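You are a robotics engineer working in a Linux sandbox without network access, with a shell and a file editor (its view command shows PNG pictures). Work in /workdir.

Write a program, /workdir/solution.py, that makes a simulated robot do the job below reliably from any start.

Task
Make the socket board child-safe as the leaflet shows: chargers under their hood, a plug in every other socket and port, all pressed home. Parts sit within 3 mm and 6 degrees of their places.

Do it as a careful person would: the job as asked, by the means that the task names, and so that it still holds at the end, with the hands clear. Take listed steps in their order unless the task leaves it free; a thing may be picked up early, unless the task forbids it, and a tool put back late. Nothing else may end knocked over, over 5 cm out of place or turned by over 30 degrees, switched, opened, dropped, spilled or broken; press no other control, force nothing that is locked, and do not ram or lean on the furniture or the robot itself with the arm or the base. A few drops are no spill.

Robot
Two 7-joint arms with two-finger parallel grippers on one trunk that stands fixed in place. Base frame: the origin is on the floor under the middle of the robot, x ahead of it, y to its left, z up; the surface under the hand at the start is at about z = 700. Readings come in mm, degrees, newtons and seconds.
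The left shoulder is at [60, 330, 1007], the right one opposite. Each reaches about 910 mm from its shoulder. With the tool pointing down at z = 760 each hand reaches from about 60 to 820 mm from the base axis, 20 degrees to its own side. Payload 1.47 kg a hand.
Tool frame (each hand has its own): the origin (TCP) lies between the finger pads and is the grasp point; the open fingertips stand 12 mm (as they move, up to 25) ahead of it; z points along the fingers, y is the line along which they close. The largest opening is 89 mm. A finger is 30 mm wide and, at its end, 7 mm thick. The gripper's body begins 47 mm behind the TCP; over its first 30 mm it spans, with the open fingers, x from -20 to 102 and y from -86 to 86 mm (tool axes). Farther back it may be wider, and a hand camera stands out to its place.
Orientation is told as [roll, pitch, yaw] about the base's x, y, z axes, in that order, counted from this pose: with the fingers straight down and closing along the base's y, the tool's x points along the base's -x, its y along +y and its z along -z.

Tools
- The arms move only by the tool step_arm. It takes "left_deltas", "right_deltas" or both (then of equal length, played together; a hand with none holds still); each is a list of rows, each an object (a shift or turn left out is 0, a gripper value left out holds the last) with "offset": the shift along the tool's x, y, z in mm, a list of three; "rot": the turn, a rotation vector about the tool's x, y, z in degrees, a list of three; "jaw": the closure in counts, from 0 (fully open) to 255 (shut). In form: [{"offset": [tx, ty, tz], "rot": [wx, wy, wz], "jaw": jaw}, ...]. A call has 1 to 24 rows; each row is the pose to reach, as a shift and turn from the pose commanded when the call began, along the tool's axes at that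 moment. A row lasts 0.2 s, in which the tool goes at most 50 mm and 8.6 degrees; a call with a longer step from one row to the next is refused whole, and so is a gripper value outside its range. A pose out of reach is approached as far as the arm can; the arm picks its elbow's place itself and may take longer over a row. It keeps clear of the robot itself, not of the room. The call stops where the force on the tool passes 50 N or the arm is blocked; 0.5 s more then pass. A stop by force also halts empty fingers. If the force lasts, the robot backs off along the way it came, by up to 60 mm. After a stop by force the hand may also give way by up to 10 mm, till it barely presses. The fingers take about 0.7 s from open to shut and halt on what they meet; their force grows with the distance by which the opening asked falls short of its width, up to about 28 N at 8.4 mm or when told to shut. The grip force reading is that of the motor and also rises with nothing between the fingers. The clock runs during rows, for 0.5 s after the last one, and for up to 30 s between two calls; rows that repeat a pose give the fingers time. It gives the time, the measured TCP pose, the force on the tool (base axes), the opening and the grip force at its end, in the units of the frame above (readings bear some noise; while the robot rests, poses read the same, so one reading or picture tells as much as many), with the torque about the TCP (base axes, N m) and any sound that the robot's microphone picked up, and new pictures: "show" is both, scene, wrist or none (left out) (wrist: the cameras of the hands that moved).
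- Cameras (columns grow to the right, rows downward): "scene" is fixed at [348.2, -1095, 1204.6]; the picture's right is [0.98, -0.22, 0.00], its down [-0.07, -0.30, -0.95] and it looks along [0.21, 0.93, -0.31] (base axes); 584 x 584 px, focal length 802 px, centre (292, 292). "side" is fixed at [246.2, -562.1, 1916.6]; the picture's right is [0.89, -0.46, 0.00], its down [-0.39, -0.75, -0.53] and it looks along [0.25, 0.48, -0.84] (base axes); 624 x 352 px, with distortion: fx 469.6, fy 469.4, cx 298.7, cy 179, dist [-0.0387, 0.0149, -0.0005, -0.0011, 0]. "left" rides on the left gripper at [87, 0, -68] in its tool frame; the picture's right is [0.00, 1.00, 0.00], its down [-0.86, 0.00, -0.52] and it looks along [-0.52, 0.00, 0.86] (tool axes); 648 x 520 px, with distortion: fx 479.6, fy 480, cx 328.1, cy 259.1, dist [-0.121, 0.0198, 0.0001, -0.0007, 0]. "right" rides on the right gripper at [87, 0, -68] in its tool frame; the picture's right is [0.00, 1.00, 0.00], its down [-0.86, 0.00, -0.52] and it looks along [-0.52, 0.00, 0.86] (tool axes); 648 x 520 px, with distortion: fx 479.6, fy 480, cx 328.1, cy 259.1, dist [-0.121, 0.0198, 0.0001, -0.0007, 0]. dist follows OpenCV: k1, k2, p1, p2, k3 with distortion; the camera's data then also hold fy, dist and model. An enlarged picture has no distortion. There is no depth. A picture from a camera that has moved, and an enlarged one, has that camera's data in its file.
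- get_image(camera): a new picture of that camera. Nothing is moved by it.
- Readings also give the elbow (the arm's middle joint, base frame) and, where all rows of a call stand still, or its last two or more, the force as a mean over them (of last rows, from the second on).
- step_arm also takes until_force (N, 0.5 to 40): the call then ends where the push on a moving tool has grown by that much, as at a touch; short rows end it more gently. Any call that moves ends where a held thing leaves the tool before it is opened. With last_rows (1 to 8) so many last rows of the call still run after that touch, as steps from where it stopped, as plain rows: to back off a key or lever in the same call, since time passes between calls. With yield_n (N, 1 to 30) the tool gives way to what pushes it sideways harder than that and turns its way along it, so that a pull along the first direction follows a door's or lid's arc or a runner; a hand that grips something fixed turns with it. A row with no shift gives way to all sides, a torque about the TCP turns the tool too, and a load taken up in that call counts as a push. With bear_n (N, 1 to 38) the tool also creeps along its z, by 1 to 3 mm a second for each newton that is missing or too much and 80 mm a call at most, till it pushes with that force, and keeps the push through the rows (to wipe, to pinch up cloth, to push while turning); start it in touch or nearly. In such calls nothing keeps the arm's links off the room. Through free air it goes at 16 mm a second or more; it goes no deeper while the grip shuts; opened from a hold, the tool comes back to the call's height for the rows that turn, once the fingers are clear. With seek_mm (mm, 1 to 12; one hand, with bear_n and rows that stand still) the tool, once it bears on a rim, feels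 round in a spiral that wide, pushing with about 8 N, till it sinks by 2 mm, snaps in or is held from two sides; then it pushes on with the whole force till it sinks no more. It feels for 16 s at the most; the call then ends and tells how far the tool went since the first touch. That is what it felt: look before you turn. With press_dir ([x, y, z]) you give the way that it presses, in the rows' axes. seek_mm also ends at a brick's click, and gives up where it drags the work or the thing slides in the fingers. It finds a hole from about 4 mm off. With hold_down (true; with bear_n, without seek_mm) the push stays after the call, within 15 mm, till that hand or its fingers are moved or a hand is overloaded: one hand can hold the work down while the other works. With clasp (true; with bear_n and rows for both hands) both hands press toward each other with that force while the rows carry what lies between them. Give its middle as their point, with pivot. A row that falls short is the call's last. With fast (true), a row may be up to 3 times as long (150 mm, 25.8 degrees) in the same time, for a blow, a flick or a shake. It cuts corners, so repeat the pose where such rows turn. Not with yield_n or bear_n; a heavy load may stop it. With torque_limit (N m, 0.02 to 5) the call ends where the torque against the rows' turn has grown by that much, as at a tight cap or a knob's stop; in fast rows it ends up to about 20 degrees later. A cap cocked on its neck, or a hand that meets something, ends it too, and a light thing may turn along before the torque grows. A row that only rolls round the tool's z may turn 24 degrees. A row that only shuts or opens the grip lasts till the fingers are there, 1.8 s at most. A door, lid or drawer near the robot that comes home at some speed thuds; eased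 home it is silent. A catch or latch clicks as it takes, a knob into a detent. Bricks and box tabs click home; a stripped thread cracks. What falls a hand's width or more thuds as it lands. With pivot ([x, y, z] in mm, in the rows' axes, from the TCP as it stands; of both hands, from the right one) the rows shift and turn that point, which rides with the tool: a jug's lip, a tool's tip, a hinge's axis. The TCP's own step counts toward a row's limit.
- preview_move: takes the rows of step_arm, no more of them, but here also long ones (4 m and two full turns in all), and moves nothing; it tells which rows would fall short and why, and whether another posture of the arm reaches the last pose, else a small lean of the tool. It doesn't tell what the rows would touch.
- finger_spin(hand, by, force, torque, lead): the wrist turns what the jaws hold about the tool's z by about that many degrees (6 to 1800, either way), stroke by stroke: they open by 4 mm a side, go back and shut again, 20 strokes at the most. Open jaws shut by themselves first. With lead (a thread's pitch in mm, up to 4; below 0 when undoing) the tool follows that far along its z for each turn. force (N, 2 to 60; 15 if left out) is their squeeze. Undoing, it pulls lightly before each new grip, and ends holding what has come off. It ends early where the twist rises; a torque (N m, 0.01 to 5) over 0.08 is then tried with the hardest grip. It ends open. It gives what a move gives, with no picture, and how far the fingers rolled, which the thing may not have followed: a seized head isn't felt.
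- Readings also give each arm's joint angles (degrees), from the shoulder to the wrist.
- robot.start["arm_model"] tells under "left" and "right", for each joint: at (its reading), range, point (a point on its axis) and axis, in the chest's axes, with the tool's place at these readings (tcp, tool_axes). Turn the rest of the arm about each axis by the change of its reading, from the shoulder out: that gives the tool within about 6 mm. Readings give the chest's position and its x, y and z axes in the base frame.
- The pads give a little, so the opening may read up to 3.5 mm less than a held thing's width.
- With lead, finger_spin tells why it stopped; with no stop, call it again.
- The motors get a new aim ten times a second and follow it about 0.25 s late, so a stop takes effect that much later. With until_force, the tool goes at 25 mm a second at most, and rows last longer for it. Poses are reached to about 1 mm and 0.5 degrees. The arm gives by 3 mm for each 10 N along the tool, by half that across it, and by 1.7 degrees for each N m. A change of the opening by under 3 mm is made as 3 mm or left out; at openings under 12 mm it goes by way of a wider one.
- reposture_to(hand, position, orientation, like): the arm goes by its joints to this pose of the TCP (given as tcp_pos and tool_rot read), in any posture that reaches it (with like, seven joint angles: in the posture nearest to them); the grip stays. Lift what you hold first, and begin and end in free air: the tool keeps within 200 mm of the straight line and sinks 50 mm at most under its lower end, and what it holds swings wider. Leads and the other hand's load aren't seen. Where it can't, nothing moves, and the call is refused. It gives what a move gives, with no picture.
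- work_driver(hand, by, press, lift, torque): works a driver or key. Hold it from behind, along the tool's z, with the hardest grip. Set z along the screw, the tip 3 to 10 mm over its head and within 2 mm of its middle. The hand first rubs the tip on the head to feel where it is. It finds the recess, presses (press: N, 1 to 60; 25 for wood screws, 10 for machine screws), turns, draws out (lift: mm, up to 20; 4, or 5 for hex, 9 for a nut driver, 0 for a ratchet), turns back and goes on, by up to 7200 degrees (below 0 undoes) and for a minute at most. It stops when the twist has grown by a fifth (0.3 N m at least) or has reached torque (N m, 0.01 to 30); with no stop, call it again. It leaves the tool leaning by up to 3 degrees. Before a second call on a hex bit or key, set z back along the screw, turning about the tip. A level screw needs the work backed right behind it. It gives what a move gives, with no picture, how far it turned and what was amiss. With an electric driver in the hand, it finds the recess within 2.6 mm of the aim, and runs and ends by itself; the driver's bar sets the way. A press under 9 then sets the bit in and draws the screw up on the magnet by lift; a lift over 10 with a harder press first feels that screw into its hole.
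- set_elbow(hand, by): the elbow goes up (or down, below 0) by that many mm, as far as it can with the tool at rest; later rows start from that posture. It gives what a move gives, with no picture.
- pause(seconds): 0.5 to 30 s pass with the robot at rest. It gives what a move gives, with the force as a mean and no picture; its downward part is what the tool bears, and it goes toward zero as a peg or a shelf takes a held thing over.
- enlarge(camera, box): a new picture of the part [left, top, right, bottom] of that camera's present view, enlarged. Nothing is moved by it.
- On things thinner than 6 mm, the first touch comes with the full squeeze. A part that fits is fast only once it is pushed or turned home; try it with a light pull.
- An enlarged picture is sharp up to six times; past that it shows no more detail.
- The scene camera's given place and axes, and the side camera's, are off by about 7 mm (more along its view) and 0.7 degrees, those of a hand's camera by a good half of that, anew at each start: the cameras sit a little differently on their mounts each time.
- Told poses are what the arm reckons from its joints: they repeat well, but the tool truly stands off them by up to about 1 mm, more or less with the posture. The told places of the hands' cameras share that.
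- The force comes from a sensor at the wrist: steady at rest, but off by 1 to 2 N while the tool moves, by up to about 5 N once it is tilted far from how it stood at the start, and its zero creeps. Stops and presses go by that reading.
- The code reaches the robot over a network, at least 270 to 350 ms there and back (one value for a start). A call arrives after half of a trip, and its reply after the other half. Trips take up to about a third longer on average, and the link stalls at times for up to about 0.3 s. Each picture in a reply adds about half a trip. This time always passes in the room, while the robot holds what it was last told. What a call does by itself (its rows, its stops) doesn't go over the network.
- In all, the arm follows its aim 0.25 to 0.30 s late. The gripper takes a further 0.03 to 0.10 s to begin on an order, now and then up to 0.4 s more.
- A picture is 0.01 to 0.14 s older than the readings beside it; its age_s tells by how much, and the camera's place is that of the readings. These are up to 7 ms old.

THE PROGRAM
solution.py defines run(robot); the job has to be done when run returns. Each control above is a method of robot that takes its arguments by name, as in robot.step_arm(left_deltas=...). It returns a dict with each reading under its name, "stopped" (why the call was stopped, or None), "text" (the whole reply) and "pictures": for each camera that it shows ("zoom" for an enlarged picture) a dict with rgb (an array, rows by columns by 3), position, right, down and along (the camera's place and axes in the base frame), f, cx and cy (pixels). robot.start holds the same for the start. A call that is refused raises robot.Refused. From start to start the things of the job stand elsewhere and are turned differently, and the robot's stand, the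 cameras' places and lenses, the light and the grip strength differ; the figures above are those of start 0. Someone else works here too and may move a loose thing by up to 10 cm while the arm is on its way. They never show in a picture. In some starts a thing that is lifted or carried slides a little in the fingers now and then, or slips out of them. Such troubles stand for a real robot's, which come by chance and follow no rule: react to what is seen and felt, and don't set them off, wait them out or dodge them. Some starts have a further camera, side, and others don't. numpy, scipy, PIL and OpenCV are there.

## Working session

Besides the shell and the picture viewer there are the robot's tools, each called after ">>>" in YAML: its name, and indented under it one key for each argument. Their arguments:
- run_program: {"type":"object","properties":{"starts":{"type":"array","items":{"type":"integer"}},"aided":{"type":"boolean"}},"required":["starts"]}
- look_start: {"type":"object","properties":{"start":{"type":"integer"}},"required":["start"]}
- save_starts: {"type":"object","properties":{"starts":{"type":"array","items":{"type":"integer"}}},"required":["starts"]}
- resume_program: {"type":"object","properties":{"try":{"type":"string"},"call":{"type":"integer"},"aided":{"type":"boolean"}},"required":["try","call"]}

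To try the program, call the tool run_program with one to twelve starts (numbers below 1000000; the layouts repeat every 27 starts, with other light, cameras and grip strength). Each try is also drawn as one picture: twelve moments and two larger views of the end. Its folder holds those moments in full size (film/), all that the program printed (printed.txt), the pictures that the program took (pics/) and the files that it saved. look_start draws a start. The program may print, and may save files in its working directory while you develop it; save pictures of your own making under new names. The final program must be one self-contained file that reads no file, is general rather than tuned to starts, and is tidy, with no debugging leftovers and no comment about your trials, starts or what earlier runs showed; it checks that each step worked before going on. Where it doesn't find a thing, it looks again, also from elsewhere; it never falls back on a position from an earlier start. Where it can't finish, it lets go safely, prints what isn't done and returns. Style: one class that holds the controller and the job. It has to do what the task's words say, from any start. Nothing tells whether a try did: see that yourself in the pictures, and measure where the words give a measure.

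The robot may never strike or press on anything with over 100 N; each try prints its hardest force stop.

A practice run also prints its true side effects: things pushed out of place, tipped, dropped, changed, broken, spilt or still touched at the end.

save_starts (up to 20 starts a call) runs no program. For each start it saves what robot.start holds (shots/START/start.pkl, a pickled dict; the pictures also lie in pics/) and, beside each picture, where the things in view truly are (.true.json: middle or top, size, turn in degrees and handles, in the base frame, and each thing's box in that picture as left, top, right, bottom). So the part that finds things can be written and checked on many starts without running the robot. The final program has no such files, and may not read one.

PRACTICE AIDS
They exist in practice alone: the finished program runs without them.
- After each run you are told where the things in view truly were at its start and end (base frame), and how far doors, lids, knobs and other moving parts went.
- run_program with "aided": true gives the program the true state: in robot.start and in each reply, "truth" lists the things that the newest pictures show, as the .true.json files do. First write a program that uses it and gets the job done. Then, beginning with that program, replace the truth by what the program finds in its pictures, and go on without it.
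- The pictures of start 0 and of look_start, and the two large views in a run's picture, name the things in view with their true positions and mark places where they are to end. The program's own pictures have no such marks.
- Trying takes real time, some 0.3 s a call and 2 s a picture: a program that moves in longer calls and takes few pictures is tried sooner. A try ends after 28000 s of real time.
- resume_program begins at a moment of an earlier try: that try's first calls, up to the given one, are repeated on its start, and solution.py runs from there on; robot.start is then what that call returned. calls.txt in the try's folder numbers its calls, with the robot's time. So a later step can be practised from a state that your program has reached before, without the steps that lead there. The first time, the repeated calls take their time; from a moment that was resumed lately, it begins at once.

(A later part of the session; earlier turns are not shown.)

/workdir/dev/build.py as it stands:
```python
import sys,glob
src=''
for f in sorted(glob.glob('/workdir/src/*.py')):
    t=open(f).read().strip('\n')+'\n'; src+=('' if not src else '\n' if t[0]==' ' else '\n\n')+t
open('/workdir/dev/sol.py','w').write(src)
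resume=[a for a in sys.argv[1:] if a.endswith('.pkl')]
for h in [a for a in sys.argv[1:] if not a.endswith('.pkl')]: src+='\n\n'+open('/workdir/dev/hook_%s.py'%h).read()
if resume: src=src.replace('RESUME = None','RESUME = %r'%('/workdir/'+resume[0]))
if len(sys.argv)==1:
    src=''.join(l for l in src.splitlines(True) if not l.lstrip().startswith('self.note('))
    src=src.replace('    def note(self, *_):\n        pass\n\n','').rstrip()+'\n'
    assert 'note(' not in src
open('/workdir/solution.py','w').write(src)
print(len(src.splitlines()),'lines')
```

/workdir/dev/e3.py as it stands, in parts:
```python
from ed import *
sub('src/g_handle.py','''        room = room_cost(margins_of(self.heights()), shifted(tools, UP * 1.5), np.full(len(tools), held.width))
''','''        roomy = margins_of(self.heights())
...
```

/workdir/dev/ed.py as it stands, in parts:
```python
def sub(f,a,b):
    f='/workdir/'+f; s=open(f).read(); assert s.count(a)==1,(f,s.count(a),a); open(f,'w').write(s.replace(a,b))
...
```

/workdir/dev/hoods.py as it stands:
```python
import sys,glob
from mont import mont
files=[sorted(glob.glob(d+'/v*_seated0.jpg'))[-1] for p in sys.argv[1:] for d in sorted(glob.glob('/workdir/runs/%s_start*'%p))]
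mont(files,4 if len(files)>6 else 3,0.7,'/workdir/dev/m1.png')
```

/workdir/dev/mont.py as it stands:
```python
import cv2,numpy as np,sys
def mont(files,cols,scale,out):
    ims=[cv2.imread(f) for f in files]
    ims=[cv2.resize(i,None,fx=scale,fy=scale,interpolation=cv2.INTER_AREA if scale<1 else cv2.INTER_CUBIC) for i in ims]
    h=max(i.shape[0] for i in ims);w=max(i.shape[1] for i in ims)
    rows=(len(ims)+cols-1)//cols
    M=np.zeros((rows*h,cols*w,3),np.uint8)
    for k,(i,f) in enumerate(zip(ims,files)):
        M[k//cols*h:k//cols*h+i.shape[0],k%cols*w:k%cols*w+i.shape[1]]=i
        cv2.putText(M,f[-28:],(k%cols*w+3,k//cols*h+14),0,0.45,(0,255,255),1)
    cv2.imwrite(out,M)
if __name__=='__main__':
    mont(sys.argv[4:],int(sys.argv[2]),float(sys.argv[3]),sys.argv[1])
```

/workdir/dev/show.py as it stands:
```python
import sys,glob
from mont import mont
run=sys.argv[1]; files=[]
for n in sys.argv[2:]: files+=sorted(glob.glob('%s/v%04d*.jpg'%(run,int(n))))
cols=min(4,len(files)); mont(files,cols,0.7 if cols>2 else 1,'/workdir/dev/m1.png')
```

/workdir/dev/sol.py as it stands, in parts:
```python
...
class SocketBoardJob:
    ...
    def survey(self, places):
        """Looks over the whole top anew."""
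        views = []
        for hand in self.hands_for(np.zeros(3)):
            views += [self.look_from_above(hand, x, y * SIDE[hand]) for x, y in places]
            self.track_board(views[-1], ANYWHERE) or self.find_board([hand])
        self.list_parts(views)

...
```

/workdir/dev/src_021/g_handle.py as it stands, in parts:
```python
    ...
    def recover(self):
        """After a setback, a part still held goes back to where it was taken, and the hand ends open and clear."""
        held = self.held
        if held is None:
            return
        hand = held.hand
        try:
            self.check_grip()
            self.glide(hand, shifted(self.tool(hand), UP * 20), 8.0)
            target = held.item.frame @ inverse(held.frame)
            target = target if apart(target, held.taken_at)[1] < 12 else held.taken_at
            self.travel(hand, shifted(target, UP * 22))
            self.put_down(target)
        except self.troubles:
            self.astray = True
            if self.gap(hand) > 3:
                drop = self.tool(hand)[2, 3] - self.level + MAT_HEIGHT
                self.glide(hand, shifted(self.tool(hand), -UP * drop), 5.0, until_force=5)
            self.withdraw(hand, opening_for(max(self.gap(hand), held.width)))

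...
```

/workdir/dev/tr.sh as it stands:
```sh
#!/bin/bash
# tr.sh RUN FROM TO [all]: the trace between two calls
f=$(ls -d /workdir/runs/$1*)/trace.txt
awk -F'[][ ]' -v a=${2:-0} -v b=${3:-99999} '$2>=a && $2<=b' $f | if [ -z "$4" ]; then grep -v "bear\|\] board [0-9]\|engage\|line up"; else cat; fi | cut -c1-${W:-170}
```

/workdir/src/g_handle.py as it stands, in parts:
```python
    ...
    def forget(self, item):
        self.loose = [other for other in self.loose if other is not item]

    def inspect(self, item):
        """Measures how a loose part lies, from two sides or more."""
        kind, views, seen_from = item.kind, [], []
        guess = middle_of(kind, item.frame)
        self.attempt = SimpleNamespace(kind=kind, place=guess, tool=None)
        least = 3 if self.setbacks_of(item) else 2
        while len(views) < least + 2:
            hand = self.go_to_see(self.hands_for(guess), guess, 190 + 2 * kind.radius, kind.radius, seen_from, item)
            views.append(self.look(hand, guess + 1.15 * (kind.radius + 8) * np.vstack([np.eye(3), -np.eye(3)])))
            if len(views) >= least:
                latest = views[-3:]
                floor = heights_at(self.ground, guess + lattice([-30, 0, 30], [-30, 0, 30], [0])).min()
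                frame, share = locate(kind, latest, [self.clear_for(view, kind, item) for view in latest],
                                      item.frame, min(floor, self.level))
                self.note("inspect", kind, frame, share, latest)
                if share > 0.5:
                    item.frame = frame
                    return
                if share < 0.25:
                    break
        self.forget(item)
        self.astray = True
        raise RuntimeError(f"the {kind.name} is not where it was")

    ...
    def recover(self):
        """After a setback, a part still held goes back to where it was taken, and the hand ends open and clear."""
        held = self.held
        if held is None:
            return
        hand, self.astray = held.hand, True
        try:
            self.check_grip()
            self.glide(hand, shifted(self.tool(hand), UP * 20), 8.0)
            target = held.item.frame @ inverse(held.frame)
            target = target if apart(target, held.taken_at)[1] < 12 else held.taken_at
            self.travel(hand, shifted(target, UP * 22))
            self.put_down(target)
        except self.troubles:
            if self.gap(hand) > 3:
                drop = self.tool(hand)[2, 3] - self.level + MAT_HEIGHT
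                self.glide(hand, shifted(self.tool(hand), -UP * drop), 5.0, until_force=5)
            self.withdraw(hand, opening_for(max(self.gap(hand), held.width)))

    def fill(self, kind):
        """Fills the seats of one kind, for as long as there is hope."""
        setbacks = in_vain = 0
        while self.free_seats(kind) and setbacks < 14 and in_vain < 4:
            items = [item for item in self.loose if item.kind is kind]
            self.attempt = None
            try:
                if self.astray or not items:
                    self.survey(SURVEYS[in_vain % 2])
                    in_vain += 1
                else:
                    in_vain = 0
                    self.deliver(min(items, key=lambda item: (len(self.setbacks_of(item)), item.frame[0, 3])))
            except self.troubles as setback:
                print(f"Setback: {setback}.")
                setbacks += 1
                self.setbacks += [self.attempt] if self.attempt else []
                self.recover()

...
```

```bash
cd /workdir/dev; python sm.py 039 | grep -n "^#\|!!\|NOP\|NOR\|STOP\|thud\|hood" | cut -c1-260; python hoods.py 039
```

```text
1:# 039_start113
19:592 hood i.96/t90 R:w44,p30>0 snap S0.4/.84
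20:# 039_start114
38:642 hood i.91/t90 R:w44,p23>0 snap S0.3/.96
39:# 039_start115
57:622 hood i.84/t90 R:w56,p90>N i.85/t90 R:w14,p23>0 seek snap S0.5/.00
58:# 039_start116
76:585 hood i.97/t90 R:w56,p90>N b0.06 !!@597 the hood is not seen where it was!! 
77:597 hood i.04/t143 !!@608 the hood is not where it was!! L00001 
78:627 hood i.95/t90 R:w56,p90>N i.89/t90 R:w51,p53>N i.85/t0 R:w51,p8>0 snap S-0.5/.94
79:# 039_start117
87:273 two-p i.82/t1 L:w12,p0>0 NOROUTE@283 snap S0.7/.00 
97:593 hood i.92/t90 R:w56,p90>N i.93/t90 L:w44,p53>N STOP@628(hand): the held thing left the tool; the c) !!@628 the hood has slipped out of the fingers!! L00001 
98:650 hood i.92/t90 R:w44,p68>N i.80/t1 L:w51,p0>0 seek snap S1.9/.95
99:# 039_start118
105:189 three i.99/t1 L:w12,p23>N b0.00 !!@201 the three-pin plug is not seen where it was!! 
106:201 three i.93/t1 L:w12,p45>N i.33/t117 i.11/t115 !!@235 the three-pin plug is not where it was!! L23431 
119:713 hood i.87/t90 R:w44,p30>0 snap S0.2/.79
```

View /workdir/dev/m1.png

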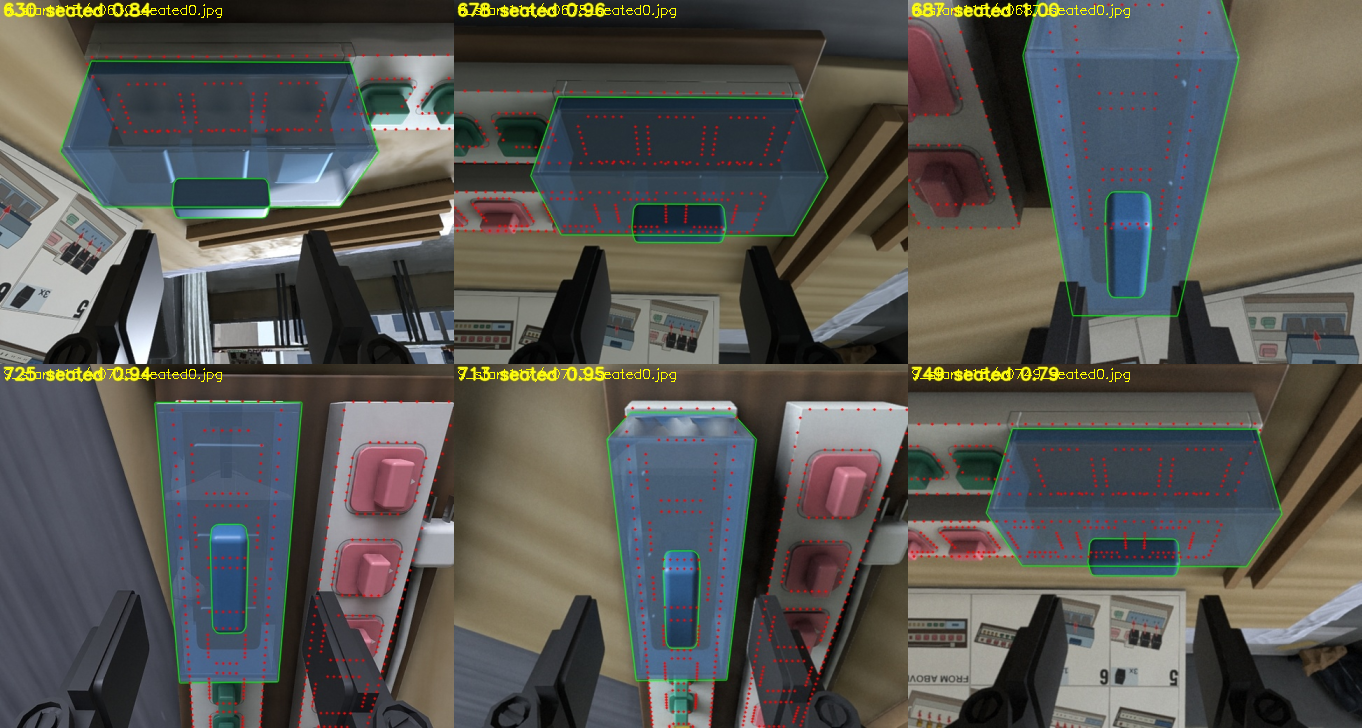

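```bash
cd /workdir/dev; ./tr.sh 039_start118 189 275 | cut -c1-190; python show.py ../runs/039_start118 $(ls ../runs/039_start118/v02[0-3]*.jpg | sed 's/.*v0\([0-9]*\)_.*/\1/' | uniq | tail -5)
```

```text
[189 315] seated three-pin plug [693.6, -77.2, 764.5] tilt 0 yaw -90 share 1.00 [-0.04, -0.01, 0.93]
[189 315] === deliver three-pin plug [852. 264. 739.]
[198 330] inspect three-pin plug [852.3, 265.0, 738.2] tilt 1 yaw -171 share 0.99
[198 330] plan left w 12.0 skew 0 seat None cost 12.5 pitch 23 end [750.1, 299.9, 734.4] tilt 0 tooltilt 22
[201 340] before the grasp three-pin plug [852.3, 265.0, 738.2] tilt 1 yaw -171 share 0.00
[201 340] SETBACK the three-pin plug is not seen where it was
[201 340] === deliver three-pin plug [884. 181. 739.]
[208 350] inspect three-pin plug [882.6, 180.8, 738.2] tilt 1 yaw -165 share 0.93
[208 350] plan left w 12.0 skew 0 seat None cost 13.6 pitch 45 end [770.1, 299.9, 734.4] tilt 0 tooltilt 45
[212 360] before the grasp three-pin plug [882.7, 180.7, 738.5] tilt 1 yaw -165 share 1.00
[216 367] in hand three-pin plug [882.7, 178.8, 777.8] tilt 1 yaw -165 share 1.00 moved [0.2, 0.3, 0.4] [0.4, 0.3, -0.6]
[219 370] in hand three-pin plug [769.8, 300.8, 761.6] tilt 0 yaw -120 share 0.94 moved [0.0, 0.1, 0.0] [0.1, 0.0, -0.2]
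[222 376] STOP stopped in row 4 (left hand): the force on the tool changed by as much as was asked; the commanded pose now lies on the row's line, as far along as the too
[230 386] inspect three-pin plug [758.3, 288.6, 750.0] tilt 117 yaw 39 share 0.33
[235 396] inspect three-pin plug [764.8, 285.2, 742.3] tilt 115 yaw -21 share 0.11
[235 396] SETBACK the three-pin plug is not where it was
[245 413] straighten left [ -0.  13.  37.  82. -30.  61.  42.]
[254 422] listed [('three', [757, 279, 733]), ('three', [803, 298, 735]), ('two-p', [659, -344, 743]), ('two-p', [605, -344, 744]), ('two-p', [549, -344, 742]), ('port ',
[254 422] === deliver three-pin plug [757. 279. 733.]
[255 435] straighten right [  4.  14.  32.  81. -29.  61.  42.]
[261 443] inspect three-pin plug [756.9, 278.6, 732.1] tilt 113 yaw 29 share 0.90
[261 443] plan left w 36.0 skew 0 seat None cost 13.4 pitch 90 end [527.9, 123.9, 732.8] tilt 62 tooltilt 28
[264 451] before the grasp three-pin plug [757.4, 278.8, 732.9] tilt 113 yaw 30 share 0.97
[268 459] in hand three-pin plug [756.6, 280.0, 772.0] tilt 112 yaw 31 share 0.96 moved [-0.6, 0.7, 0.0] [0.7, -0.4, 0.4]
[271 465] in hand three-pin plug [529.4, 120.0, 757.6] tilt 62 yaw -61 share 0.98 moved [0.2, 0.2, -0.3] [0.4, -0.1, -0.2]
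```

View /workdir/dev/m1.png

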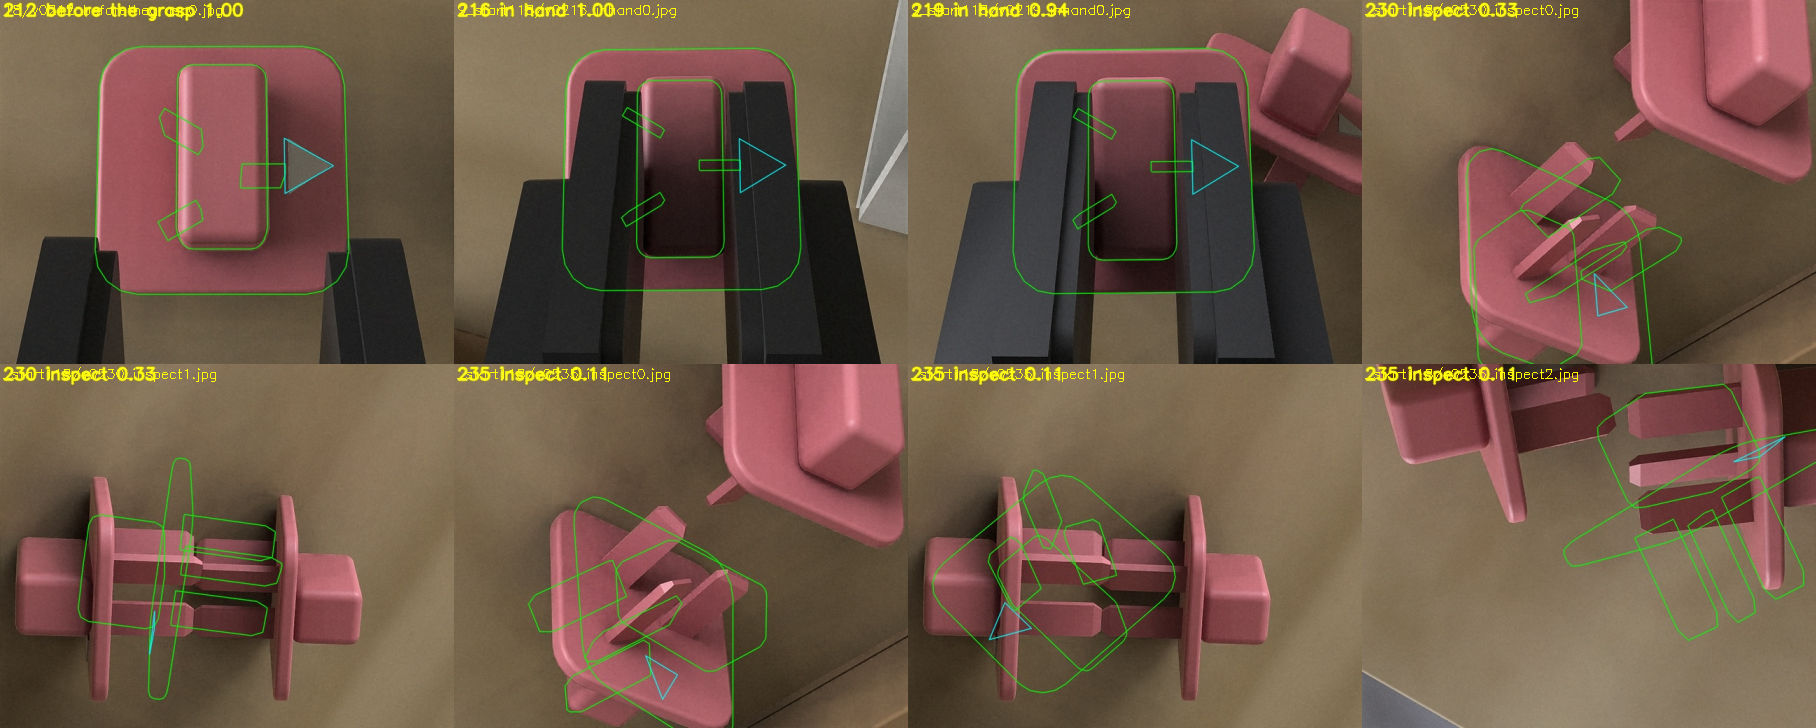

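```bash
cd /workdir/dev; cat > e5.py <<'E'
from ed import *
sub('src/g_handle.py','''        self.forget(item)
        self.astray = True
        raise RuntimeError(f"the {kind.name} is not where it was")''','''        self.forget(item)
        raise RuntimeError(f"the {kind.name} is not where it was")''')
sub('src/g_handle.py','''        hand, self.astray = held.hand, True
''','''        hand = held.hand
''')
sub('src/g_handle.py','''                setbacks += 1
''','''                setbacks, self.astray = setbacks + 1, True
''')
sub('src/g_handle.py','"""Fills the seats of one kind, for as long as there is hope."""','"""Fills the seats of one kind, for as long as there is hope; each setback is followed by a new survey."""')
E
python e5.py; cd ..; python dev/build.py log trace; grep -n astray src/*.py
```

```text
2286 lines
src/f_job.py:32:        self.astray = False
src/f_job.py:314:        self.loose, self.astray = [], False
src/g_handle.py:402:                if self.astray or not items:
src/g_handle.py:410:                setbacks, self.astray = setbacks + 1, True
```

>>> run_program:
  starts: [119,120,121,122,123,124]

```text
start 119: the program ran to its end; ended at 1397 s after 825 calls; force stops 0; side effects: none; picture: runs/040_start119/film.png
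truly, at the start (base frame, mm): socket board middle [641.0, -74.0, 739.0], turned -173.0 degrees; wall charger middle [536.0, 405.0, 747.0], turned -90.0 degrees; wall charger middle [600.0, 405.0, 747.0], turned -90.0 degrees; wall charger middle [664.0, 405.0, 747.0], turned -90.0 degrees; three-pin safety plug middle [712.0, 498.0, 718.0], turned -10.0 degrees; three-pin safety plug middle [872.0, 307.0, 732.0], turned -173.0 degrees; three-pin safety plug middle [625.0, 145.0, 732.0], turned -5.0 degrees; three-pin safety plug middle [826.0, 422.0, 732.0], turned -72.0 degrees; three-pin safety plug middle [675.0, 543.0, 716.0], turned 145.0 degrees; three-pin safety plug middle [754.0, 374.0, 732.0], turned -53.0 degrees; two-pin safety plug middle [550.0, -245.0, 735.0], turned -90.0 degrees; two-pin safety plug middle [605.0, -245.0, 735.0], turned -90.0 degrees; two-pin safety plug middle [660.0, -245.0, 735.0], turned -90.0 degrees; port plug middle [541.0, -320.0, 738.0], turned -90.0 degrees; port plug middle [587.0, -320.0, 738.0], turned -90.0 degrees; port plug middle [633.0, -320.0, 738.0], turned -90.0 degrees
truly, at the end (base frame, mm): socket board middle [641.0, -74.0, 739.0], turned -174.0 degrees; wall charger middle [727.0, -8.0, 777.0], turned 6.0 degrees; wall charger middle [765.0, -4.0, 777.0], turned -174.0 degrees; wall charger middle [804.0, 1.0, 777.0], turned -174.0 degrees; three-pin safety plug middle [692.0, -100.0, 756.0], turned -174.0 degrees; three-pin safety plug middle [748.0, -94.0, 757.0], turned -174.0 degrees; three-pin safety plug middle [804.0, -88.0, 757.0], turned -174.0 degrees; three-pin safety plug middle [525.0, -118.0, 755.0], turned -174.0 degrees; three-pin safety plug middle [637.0, -106.0, 756.0], turned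 -174.0 degrees; three-pin safety plug middle [581.0, -112.0, 756.0], turned -174.0 degrees; two-pin safety plug middle [675.0, -14.0, 757.0], turned 6.0 degrees; two-pin safety plug middle [633.0, -18.0, 756.0], turned 6.0 degrees; two-pin safety plug middle [591.0, -23.0, 756.0], turned 6.0 degrees; port plug middle [548.0, -27.0, 759.0], turned -173.0 degrees; port plug middle [488.0, -34.0, 758.0], turned 7.0 degrees; port plug middle [518.0, -31.0, 758.0], turned 6.0 degrees
Setback: the move was stopped: stopped in row 12 (left hand): the held thing left the tool; the commanded pose is now the measured one.
Setback: the hood has slipped out of the fingers.
All parts are seated.
time 1396.5 calls 826

start 120: the program ran to its end; ended at 1573 s after 907 calls; force stops 0; side effects: none; picture: runs/040_start120/film.png
truly, at the start (base frame, mm): socket board middle [652.0, -143.0, 739.0], turned -1.0 degrees; wall charger middle [586.0, 355.0, 747.0], turned -90.0 degrees; wall charger middle [650.0, 355.0, 747.0], turned -90.0 degrees; wall charger middle [714.0, 355.0, 747.0], turned -90.0 degrees; three-pin safety plug middle [653.0, 97.0, 732.0], turned -79.0 degrees; three-pin safety plug middle [576.0, 161.0, 732.0], turned -103.0 degrees; three-pin safety plug middle [796.0, 350.0, 732.0], turned 11.0 degrees; three-pin safety plug middle [766.0, 123.0, 732.0], turned 42.0 degrees; three-pin safety plug middle [683.0, 449.0, 718.0], turned -32.0 degrees; three-pin safety plug middle [858.0, 306.0, 732.0], turned -160.0 degrees; two-pin safety plug middle [600.0, -295.0, 735.0], turned -90.0 degrees; two-pin safety plug middle [655.0, -295.0, 735.0], turned -90.0 degrees; two-pin safety plug middle [710.0, -295.0, 735.0], turned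 -90.0 degrees; port plug middle [591.0, -370.0, 738.0], turned -90.0 degrees; port plug middle [637.0, -370.0, 738.0], turned -90.0 degrees; port plug middle [683.0, -370.0, 738.0], turned -90.0 degrees
truly, at the end (base frame, mm): socket board middle [648.0, -135.0, 739.0], turned 2.0 degrees; wall charger middle [558.0, -195.0, 776.0], turned -177.0 degrees; wall charger middle [519.0, -196.0, 775.0], turned 2.0 degrees; wall charger middle [480.0, -198.0, 775.0], turned 3.0 degrees; three-pin safety plug middle [710.0, -100.0, 756.0], turned 2.0 degrees; three-pin safety plug middle [654.0, -102.0, 756.0], turned 2.0 degrees; three-pin safety plug middle [542.0, -107.0, 755.0], turned 2.0 degrees; three-pin safety plug middle [766.0, -98.0, 757.0], turned 2.0 degrees; three-pin safety plug middle [598.0, -105.0, 755.0], turned 2.0 degrees; three-pin safety plug middle [486.0, -109.0, 755.0], turned 2.0 degrees; two-pin safety plug middle [694.0, -189.0, 757.0], turned -178.0 degrees; two-pin safety plug middle [652.0, -190.0, 756.0], turned -178.0 degrees; two-pin safety plug middle [610.0, -192.0, 756.0], turned -178.0 degrees; port plug middle [738.0, -187.0, 759.0], turned 3.0 degrees; port plug middle [768.0, -186.0, 760.0], turned 2.0 degrees; port plug middle [798.0, -184.0, 760.0], turned 3.0 degrees
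Setback: the move was stopped: stopped in row 3 (left hand): the held thing left the tool; the commanded pose is now the measured one.
Setback: the move was stopped: stopped in row 8 (left hand): the held thing left the tool; the commanded pose is now the measured one.
Setback: no free seat can be reached with the port plug held so.
Setback: the move was stopped: stopped in row 11 (right hand): the held thing left the tool; the commanded pose is now the measured one.
All parts are seated.
time 1572.7 calls 908

start 121: the program ran to its end; ended at 1119 s after 690 calls; force stops 0; side effects: none; picture: runs/040_start121/film.png
truly, at the start (base frame, mm): socket board middle [544.0, -148.0, 739.0], turned 164.0 degrees; wall charger middle [536.0, 305.0, 747.0], turned -90.0 degrees; wall charger middle [600.0, 305.0, 747.0], turned -90.0 degrees; wall charger middle [664.0, 305.0, 747.0], turned -90.0 degrees; three-pin safety plug middle [615.0, 71.0, 732.0], turned -156.0 degrees; three-pin safety plug middle [774.0, 161.0, 731.0], turned -148.0 degrees; three-pin safety plug middle [748.0, 328.0, 732.0], turned -43.0 degrees; three-pin safety plug middle [562.0, 397.0, 717.0], turned 151.0 degrees; three-pin safety plug middle [732.0, 86.0, 732.0], turned 51.0 degrees; three-pin safety plug middle [825.0, 294.0, 732.0], turned -115.0 degrees; two-pin safety plug middle [550.0, -345.0, 735.0], turned -90.0 degrees; two-pin safety plug middle [605.0, -345.0, 735.0], turned -90.0 degrees; two-pin safety plug middle [660.0, -345.0, 735.0], turned -90.0 degrees; port plug middle [541.0, -420.0, 738.0], turned -90.0 degrees; port plug middle [587.0, -420.0, 738.0], turned -90.0 degrees; port plug middle [633.0, -420.0, 738.0], turned -90.0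 degrees
truly, at the end (base frame, mm): socket board middle [535.0, -146.0, 738.0], turned 164.0 degrees; wall charger middle [639.0, -118.0, 777.0], turned -16.0 degrees; wall charger middle [676.0, -129.0, 777.0], turned -16.0 degrees; wall charger middle [714.0, -139.0, 777.0], turned -16.0 degrees; three-pin safety plug middle [680.0, -221.0, 757.0], turned 164.0 degrees; three-pin safety plug middle [626.0, -206.0, 757.0], turned 164.0 degrees; three-pin safety plug middle [411.0, -144.0, 754.0], turned 164.0 degrees; three-pin safety plug middle [519.0, -175.0, 755.0], turned 164.0 degrees; three-pin safety plug middle [465.0, -159.0, 755.0], turned 164.0 degrees; three-pin safety plug middle [573.0, -190.0, 756.0], turned 164.0 degrees; two-pin safety plug middle [589.0, -104.0, 757.0], turned -16.0 degrees; two-pin safety plug middle [549.0, -92.0, 756.0], turned -16.0 degrees; two-pin safety plug middle [508.0, -80.0, 756.0], turned 163.0 degrees; port plug middle [466.0, -68.0, 758.0], turned -16.0 degrees; port plug middle [409.0, -51.0, 758.0], turned -16.0 degrees; port plug middle [437.0, -60.0, 758.0], turned -16.0 degrees
All parts are seated.
time 1118.8 calls 691

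start 122: the program ran to its end; ended at 1151 s after 704 calls; force stops 0; side effects: none; picture: runs/040_start122/film.png
truly, at the start (base frame, mm): socket board middle [589.0, -54.0, 739.0], turned 1.0 degrees; wall charger middle [536.0, 305.0, 747.0], turned -90.0 degrees; wall charger middle [600.0, 305.0, 747.0], turned -90.0 degrees; wall charger middle [664.0, 305.0, 747.0], turned -90.0 degrees; three-pin safety plug middle [597.0, 112.0, 732.0], turned -115.0 degrees; three-pin safety plug middle [780.0, 276.0, 732.0], turned -88.0 degrees; three-pin safety plug middle [852.0, 255.0, 732.0], turned 170.0 degrees; three-pin safety plug middle [529.0, 102.0, 732.0], turned 86.0 degrees; three-pin safety plug middle [726.0, 428.0, 717.0], turned -22.0 degrees; three-pin safety plug middle [805.0, 328.0, 732.0], turned 100.0 degrees; two-pin safety plug middle [550.0, -345.0, 735.0], turned -90.0 degrees; two-pin safety plug middle [605.0, -345.0, 735.0], turned -90.0 degrees; two-pin safety plug middle [660.0, -345.0, 735.0], turned -90.0 degrees; port plug middle [541.0, -420.0, 738.0], turned -90.0 degrees; port plug middle [587.0, -420.0, 738.0], turned -90.0 degrees; port plug middle [633.0, -420.0, 738.0], turned -90.0 degrees
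truly, at the end (base frame, mm): socket board middle [580.0, -56.0, 739.0], turned 2.0 degrees; wall charger middle [489.0, -115.0, 775.0], turned -178.0 degrees; wall charger middle [450.0, -116.0, 775.0], turned -178.0 degrees; wall charger middle [411.0, -117.0, 775.0], turned -179.0 degrees; three-pin safety plug middle [643.0, -23.0, 756.0], turned 2.0 degrees; three-pin safety plug middle [531.0, -26.0, 755.0], turned 2.0 degrees; three-pin safety plug middle [419.0, -29.0, 755.0], turned 2.0 degrees; three-pin safety plug middle [699.0, -21.0, 757.0], turned 2.0 degrees; three-pin safety plug middle [587.0, -24.0, 756.0], turned 2.0 degrees; three-pin safety plug middle [475.0, -27.0, 755.0], turned 2.0 degrees; two-pin safety plug middle [625.0, -111.0, 757.0], turned -178.0 degrees; two-pin safety plug middle [583.0, -113.0, 756.0], turned -178.0 degrees; two-pin safety plug middle [541.0, -113.0, 756.0], turned -179.0 degrees; port plug middle [699.0, -109.0, 760.0], turned 2.0 degrees; port plug middle [729.0, -109.0, 760.0], turned -178.0 degrees; port plug middle [759.0, -108.0, 760.0], turned 2.0 degrees
All parts are seated.
time 1150.5 calls 705

start 123: the program ran to its end; ended at 1117 s after 694 calls; force stops 0; side effects: none; picture: runs/040_start123/film.png
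truly, at the start (base frame, mm): socket board middle [538.0, -71.0, 740.0], turned -105.0 degrees; wall charger middle [536.0, 305.0, 747.0], turned -90.0 degrees; wall charger middle [600.0, 305.0, 747.0], turned -90.0 degrees; wall charger middle [664.0, 305.0, 747.0], turned -90.0 degrees; three-pin safety plug middle [723.0, 322.0, 732.0], turned -177.0 degrees; three-pin safety plug middle [590.0, 208.0, 735.0], turned -90.0 degrees; three-pin safety plug middle [916.0, 193.0, 732.0], turned 60.0 degrees; three-pin safety plug middle [800.0, 329.0, 732.0], turned 148.0 degrees; three-pin safety plug middle [620.0, 434.0, 716.0], turned -69.0 degrees; three-pin safety plug middle [789.0, 269.0, 732.0], turned -74.0 degrees; two-pin safety plug middle [550.0, -345.0, 735.0], turned -90.0 degrees; two-pin safety plug middle [605.0, -345.0, 735.0], turned -90.0 degrees; two-pin safety plug middle [660.0, -345.0, 735.0], turned -90.0 degrees; port plug middle [541.0, -420.0, 738.0], turned -90.0 degrees; port plug middle [587.0, -420.0, 738.0], turned -90.0 degrees; port plug middle [633.0, -420.0, 738.0], turned -90.0 degrees
truly, at the end (base frame, mm): socket board middle [533.0, -69.0, 740.0], turned -105.0 degrees; wall charger middle [524.0, 110.0, 777.0], turned -105.0 degrees; wall charger middle [504.0, 34.0, 777.0], turned -105.0 degrees; wall charger middle [514.0, 72.0, 777.0], turned -105.0 degrees; three-pin safety plug middle [576.0, -31.0, 757.0], turned -105.0 degrees; three-pin safety plug middle [606.0, 77.0, 757.0], turned -105.0 degrees; three-pin safety plug middle [532.0, -193.0, 758.0], turned -105.0 degrees; three-pin safety plug middle [547.0, -139.0, 757.0], turned -105.0 degrees; three-pin safety plug middle [591.0, 23.0, 757.0], turned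 -105.0 degrees; three-pin safety plug middle [562.0, -85.0, 757.0], turned -105.0 degrees; two-pin safety plug middle [489.0, -16.0, 758.0], turned 74.0 degrees; two-pin safety plug middle [478.0, -56.0, 757.0], turned 75.0 degrees; two-pin safety plug middle [467.0, -97.0, 757.0], turned 74.0 degrees; port plug middle [455.0, -139.0, 760.0], turned -105.0 degrees; port plug middle [439.0, -197.0, 760.0], turned -105.0 degrees; port plug middle [447.0, -168.0, 760.0], turned -105.0 degrees
All parts are seated.
time 1116.5 calls 695

start 124: the program ran to its end; ended at 1148 s after 711 calls; force stops 0; side effects: none; picture: runs/040_start124/film.png
truly, at the start (base frame, mm): socket board middle [550.0, 67.0, 739.0], turned -170.0 degrees; wall charger middle [536.0, 405.0, 747.0], turned -90.0 degrees; wall charger middle [600.0, 405.0, 747.0], turned -90.0 degrees; wall charger middle [664.0, 405.0, 747.0], turned -90.0 degrees; three-pin safety plug middle [836.0, 361.0, 732.0], turned -176.0 degrees; three-pin safety plug middle [590.0, 308.0, 735.0], turned -90.0 degrees; three-pin safety plug middle [555.0, 500.0, 717.0], turned 127.0 degrees; three-pin safety plug middle [657.0, 489.0, 717.0], turned -100.0 degrees; three-pin safety plug middle [761.0, 388.0, 732.0], turned -21.0 degrees; three-pin safety plug middle [916.0, 278.0, 732.0], turned -21.0 degrees; two-pin safety plug middle [550.0, -245.0, 735.0], turned -90.0 degrees; two-pin safety plug middle [605.0, -245.0, 735.0], turned -90.0 degrees; two-pin safety plug middle [660.0, -245.0, 735.0], turned -90.0 degrees; port plug middle [541.0, -320.0, 738.0], turned -90.0 degrees; port plug middle [587.0, -320.0, 738.0], turned -90.0 degrees; port plug middle [633.0, -320.0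, 738.0], turned -90.0 degrees
truly, at the end (base frame, mm): socket board middle [548.0, 68.0, 739.0], turned -170.0 degrees; wall charger middle [706.0, 153.0, 777.0], turned -170.0 degrees; wall charger middle [667.0, 146.0, 777.0], turned 10.0 degrees; wall charger middle [629.0, 139.0, 776.0], turned 11.0 degrees; three-pin safety plug middle [491.0, 25.0, 755.0], turned -170.0 degrees; three-pin safety plug middle [656.0, 54.0, 757.0], turned -170.0 degrees; three-pin safety plug middle [711.0, 64.0, 757.0], turned -170.0 degrees; three-pin safety plug middle [601.0, 45.0, 756.0], turned -170.0 degrees; three-pin safety plug middle [546.0, 35.0, 756.0], turned -170.0 degrees; three-pin safety plug middle [436.0, 15.0, 755.0], turned -170.0 degrees; two-pin safety plug middle [578.0, 130.0, 756.0], turned -170.0 degrees; two-pin safety plug middle [537.0, 122.0, 756.0], turned 10.0 degrees; two-pin safety plug middle [495.0, 115.0, 756.0], turned 10.0 degrees; port plug middle [452.0, 107.0, 758.0], turned -170.0 degrees; port plug middle [393.0, 97.0, 757.0], turned -170.0 degrees; port plug middle [422.0, 102.0, 757.0], turned 10.0 degrees
Setback: the move was stopped: stopped in row 7 (right hand): the held thing left the tool; the commanded pose is now the measured one.
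All parts are seated.
time 1147.7 calls 712
```

```bash
cd /workdir/dev && python sm.py 040 2>&1 | tail -60; python hoods.py 040; wc -l ../src/*.py; cat build.py
```

```text
565 charg i.83/t1 L:w34,p30>0 h.87(-0,4|2)@578 snap S-0.1/.97 
600 hood i.94/t90 R:w3,p125>R i.92/t90 L:w56,p90>N i.92/t90 R:w44,p23>0 NOROUTE@665 snap S-2.4/.66
# 040_start122
L63431 
51 three i.98/t1 R:w12,p8>5 snap S0.8/.00 
87 three i.94/t1 L:w12,p0>4 snap S0.7/.00 
120 three i.87/t179 L:w36,p142>N i.95/t113 L:w36,p83>N i.81/t60 R:w12,p15>3 snap S0.9/.92 
202 three i.95/t0 L:w24,p8>2 snap S0.6/.00 
234 three i.98/t1 L:w24,p15>1 snap S0.9/.00 
267 three i.96/t1 L:w12,p23>0 snap S0.9/.00 
308 two-p i.85/t1 R:w12,p0>2 snap S0.5/.98 
340 two-p i.86/t1 R:w12,p0>1 snap S0.5/.99 
371 two-p i.83/t2 R:w12,p0>0 snap S0.6/.98 
402 port i.80/t5 R:w13,p0>1 seek snap S-1.0/.00 
434 port i.82/t2 R:w18,p8>2 snap S-1.2/.00 
465 port i.84/t5 R:w18,p15>3 h.95(-1,1|4)@478 snap S-1.0/.00 
496 port i.83/t6 R:w18,p0>0 h.94(1,-0|-5)@509 snap S-1.1/.00 
526 charg i.76/t1 L:w28,p0>2 snap S-0.7/.92 
559 charg i.81/t1 L:w34,p0>1 snap S-1.0/.55 
594 charg i.84/t0 L:w34,p0>0 h.90(-3,3|2)@611 snap S-0.2/.62 
633 hood i.95/t90 R:w56,p90>N i.90/t90 L:w14,p23>0 seek snap S0.5/.93
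# 040_start123
L63431 
51 three i.75/t3 L:w12,p0>0 snap S0.5/.00 
83 three i.96/t131 L:w36,p112>N i.78/t62 R:w24,p8>1 snap S0.7/.99 
138 three i.89/t2 L:w12,p0>2 snap S0.6/.00 
172 three i.91/t1 L:w24,p8>3 snap S0.8/.00 
205 three i.91/t1 L:w12,p8>4 snap S0.8/.98 
237 three i.00/t1 L:w24,p53>N i.95/t1 R:w12,p15>5 snap S1.0/.98 
292 two-p i.84/t0 R:w12,p0>0 seek snap S0.8/.00 
325 two-p i.89/t1 R:w12,p0>1 seek T-2 snap S0.5/.00 
362 two-p i.92/t1 R:w12,p0>2 T-2 snap S0.5/.00 
400 port i.85/t2 R:w13,p0>0 h.00(-4,-0|2)@413 T-2 seek snap S-0.7/.98 
433 port i.83/t5 R:w13,p0>2 T-2 seek snap S-0.8/.99 
467 port i.85/t5 R:w18,p0>1 h.56(-1,1|-0)@484 T-2 snap S-0.5/.92 
500 port i.76/t5 R:w18,p0>3 h.00(-1,-2|3)@513 bl seek snap S-0.8/.93 
533 charg i.86/t1 L:w28,p0>0 seek snap S-1.1/.97 
567 charg i.85/t1 L:w28,p0>2 seek snap S-0.7/.97 
599 charg i.86/t0 L:w34,p0>1 seek snap S-0.8/.64 
634 hood i.90/t90 R:w56,p90>N i.90/t90 R:w44,p23>0 seek snap S-0.0/.90
# 040_start124
L63431 
51 three i.88/t1 L:w12,p8>0 snap S1.1/.00 
83 three i.83/t2 L:w12,p0>1 seek snap S0.8/.00 
115 three i.96/t1 L:w12,p0>2 snap S0.8/.00 
146 three i.99/t1 L:w12,p8>3 snap S1.1/.00 
178 three i.98/t1 L:w12,p23>4 snap S1.2/.00 
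211 three i.99/t1 L:w12,p45>5 snap S0.8/.00 
249 two-p i.90/t1 R:w12,p8>0 snap S1.0/.00 
284 two-p i.85/t1 R:w12,p0>1 STOP@299( hand): the held thing left the tool; the ) !!@299 the move was stopped: stopped in row 7 (right hand): the held thing left the tool; the commanded pose is now the measured one!! L02431 
320 two-p i.98/t0 R:w12,p0>1 seek snap S0.6/.00 
355 two-p i.93/t1 R:w12,p0>2 snap S0.7/.00 
387 port i.81/t4 R:w13,p0>0 snap S-0.5/.90 
419 port i.77/t1 R:w13,p0>2 snap S-0.6/.76 
452 port i.77/t1 R:w18,p0>1 seek snap S-0.6/.00 
487 port i.81/t5 R:w18,p0>3 bl snap S-0.9/.00 
524 charg i.76/t0 L:w28,p0>0 snap S-0.9/.00 
558 charg i.78/t3 L:w34,p0>1 h.63(1,-1|-2)@571 h.00(-2,1|3)@578 seek snap S-0.2/.96 
594 charg i.87/t1 L:w34,p0>2 h.69(-2,0|1)@607 snap S-0.8/.97 
625 hood i.96/t90 R:w3,p125>R i.80/t90 R:w56,p90>N i.91/t90 L:w44,p23>0 snap S-0.1/.94
   227 ../src/a_geometry.py
   154 ../src/b_shapes.py
   513 ../src/c_vision.py
   114 ../src/d_map.py
   374 ../src/e_plan.py
   337 ../src/f_job.py
   436 ../src/g_handle.py
  2155 total
import sys,glob
src=''
for f in sorted(glob.glob('/workdir/src/*.py')):
    t=open(f).read().strip('\n')+'\n'; src+=('' if not src else '\n' if t[0]==' ' else '\n\n')+t
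open('/workdir/dev/sol.py','w').write(src)
resume=[a for a in sys.argv[1:] if a.endswith('.pkl')]
for h in [a for a in sys.argv[1:] if not a.endswith('.pkl')]: src+='\n\n'+open('/workdir/dev/hook_%s.py'%h).read()
if resume: src=src.replace('RESUME = None','RESUME = %r'%('/workdir/'+resume[0]))
if len(sys.argv)==1:
    src=''.join(l for l in src.splitlines(True) if not l.lstrip().startswith('self.note('))
    src=src.replace('    def note(self, *_):\n        pass\n\n','').rstrip()+'\n'
    assert 'note(' not in src
open('/workdir/solution.py','w').write(src)
print(len(src.splitlines()),'lines')
```

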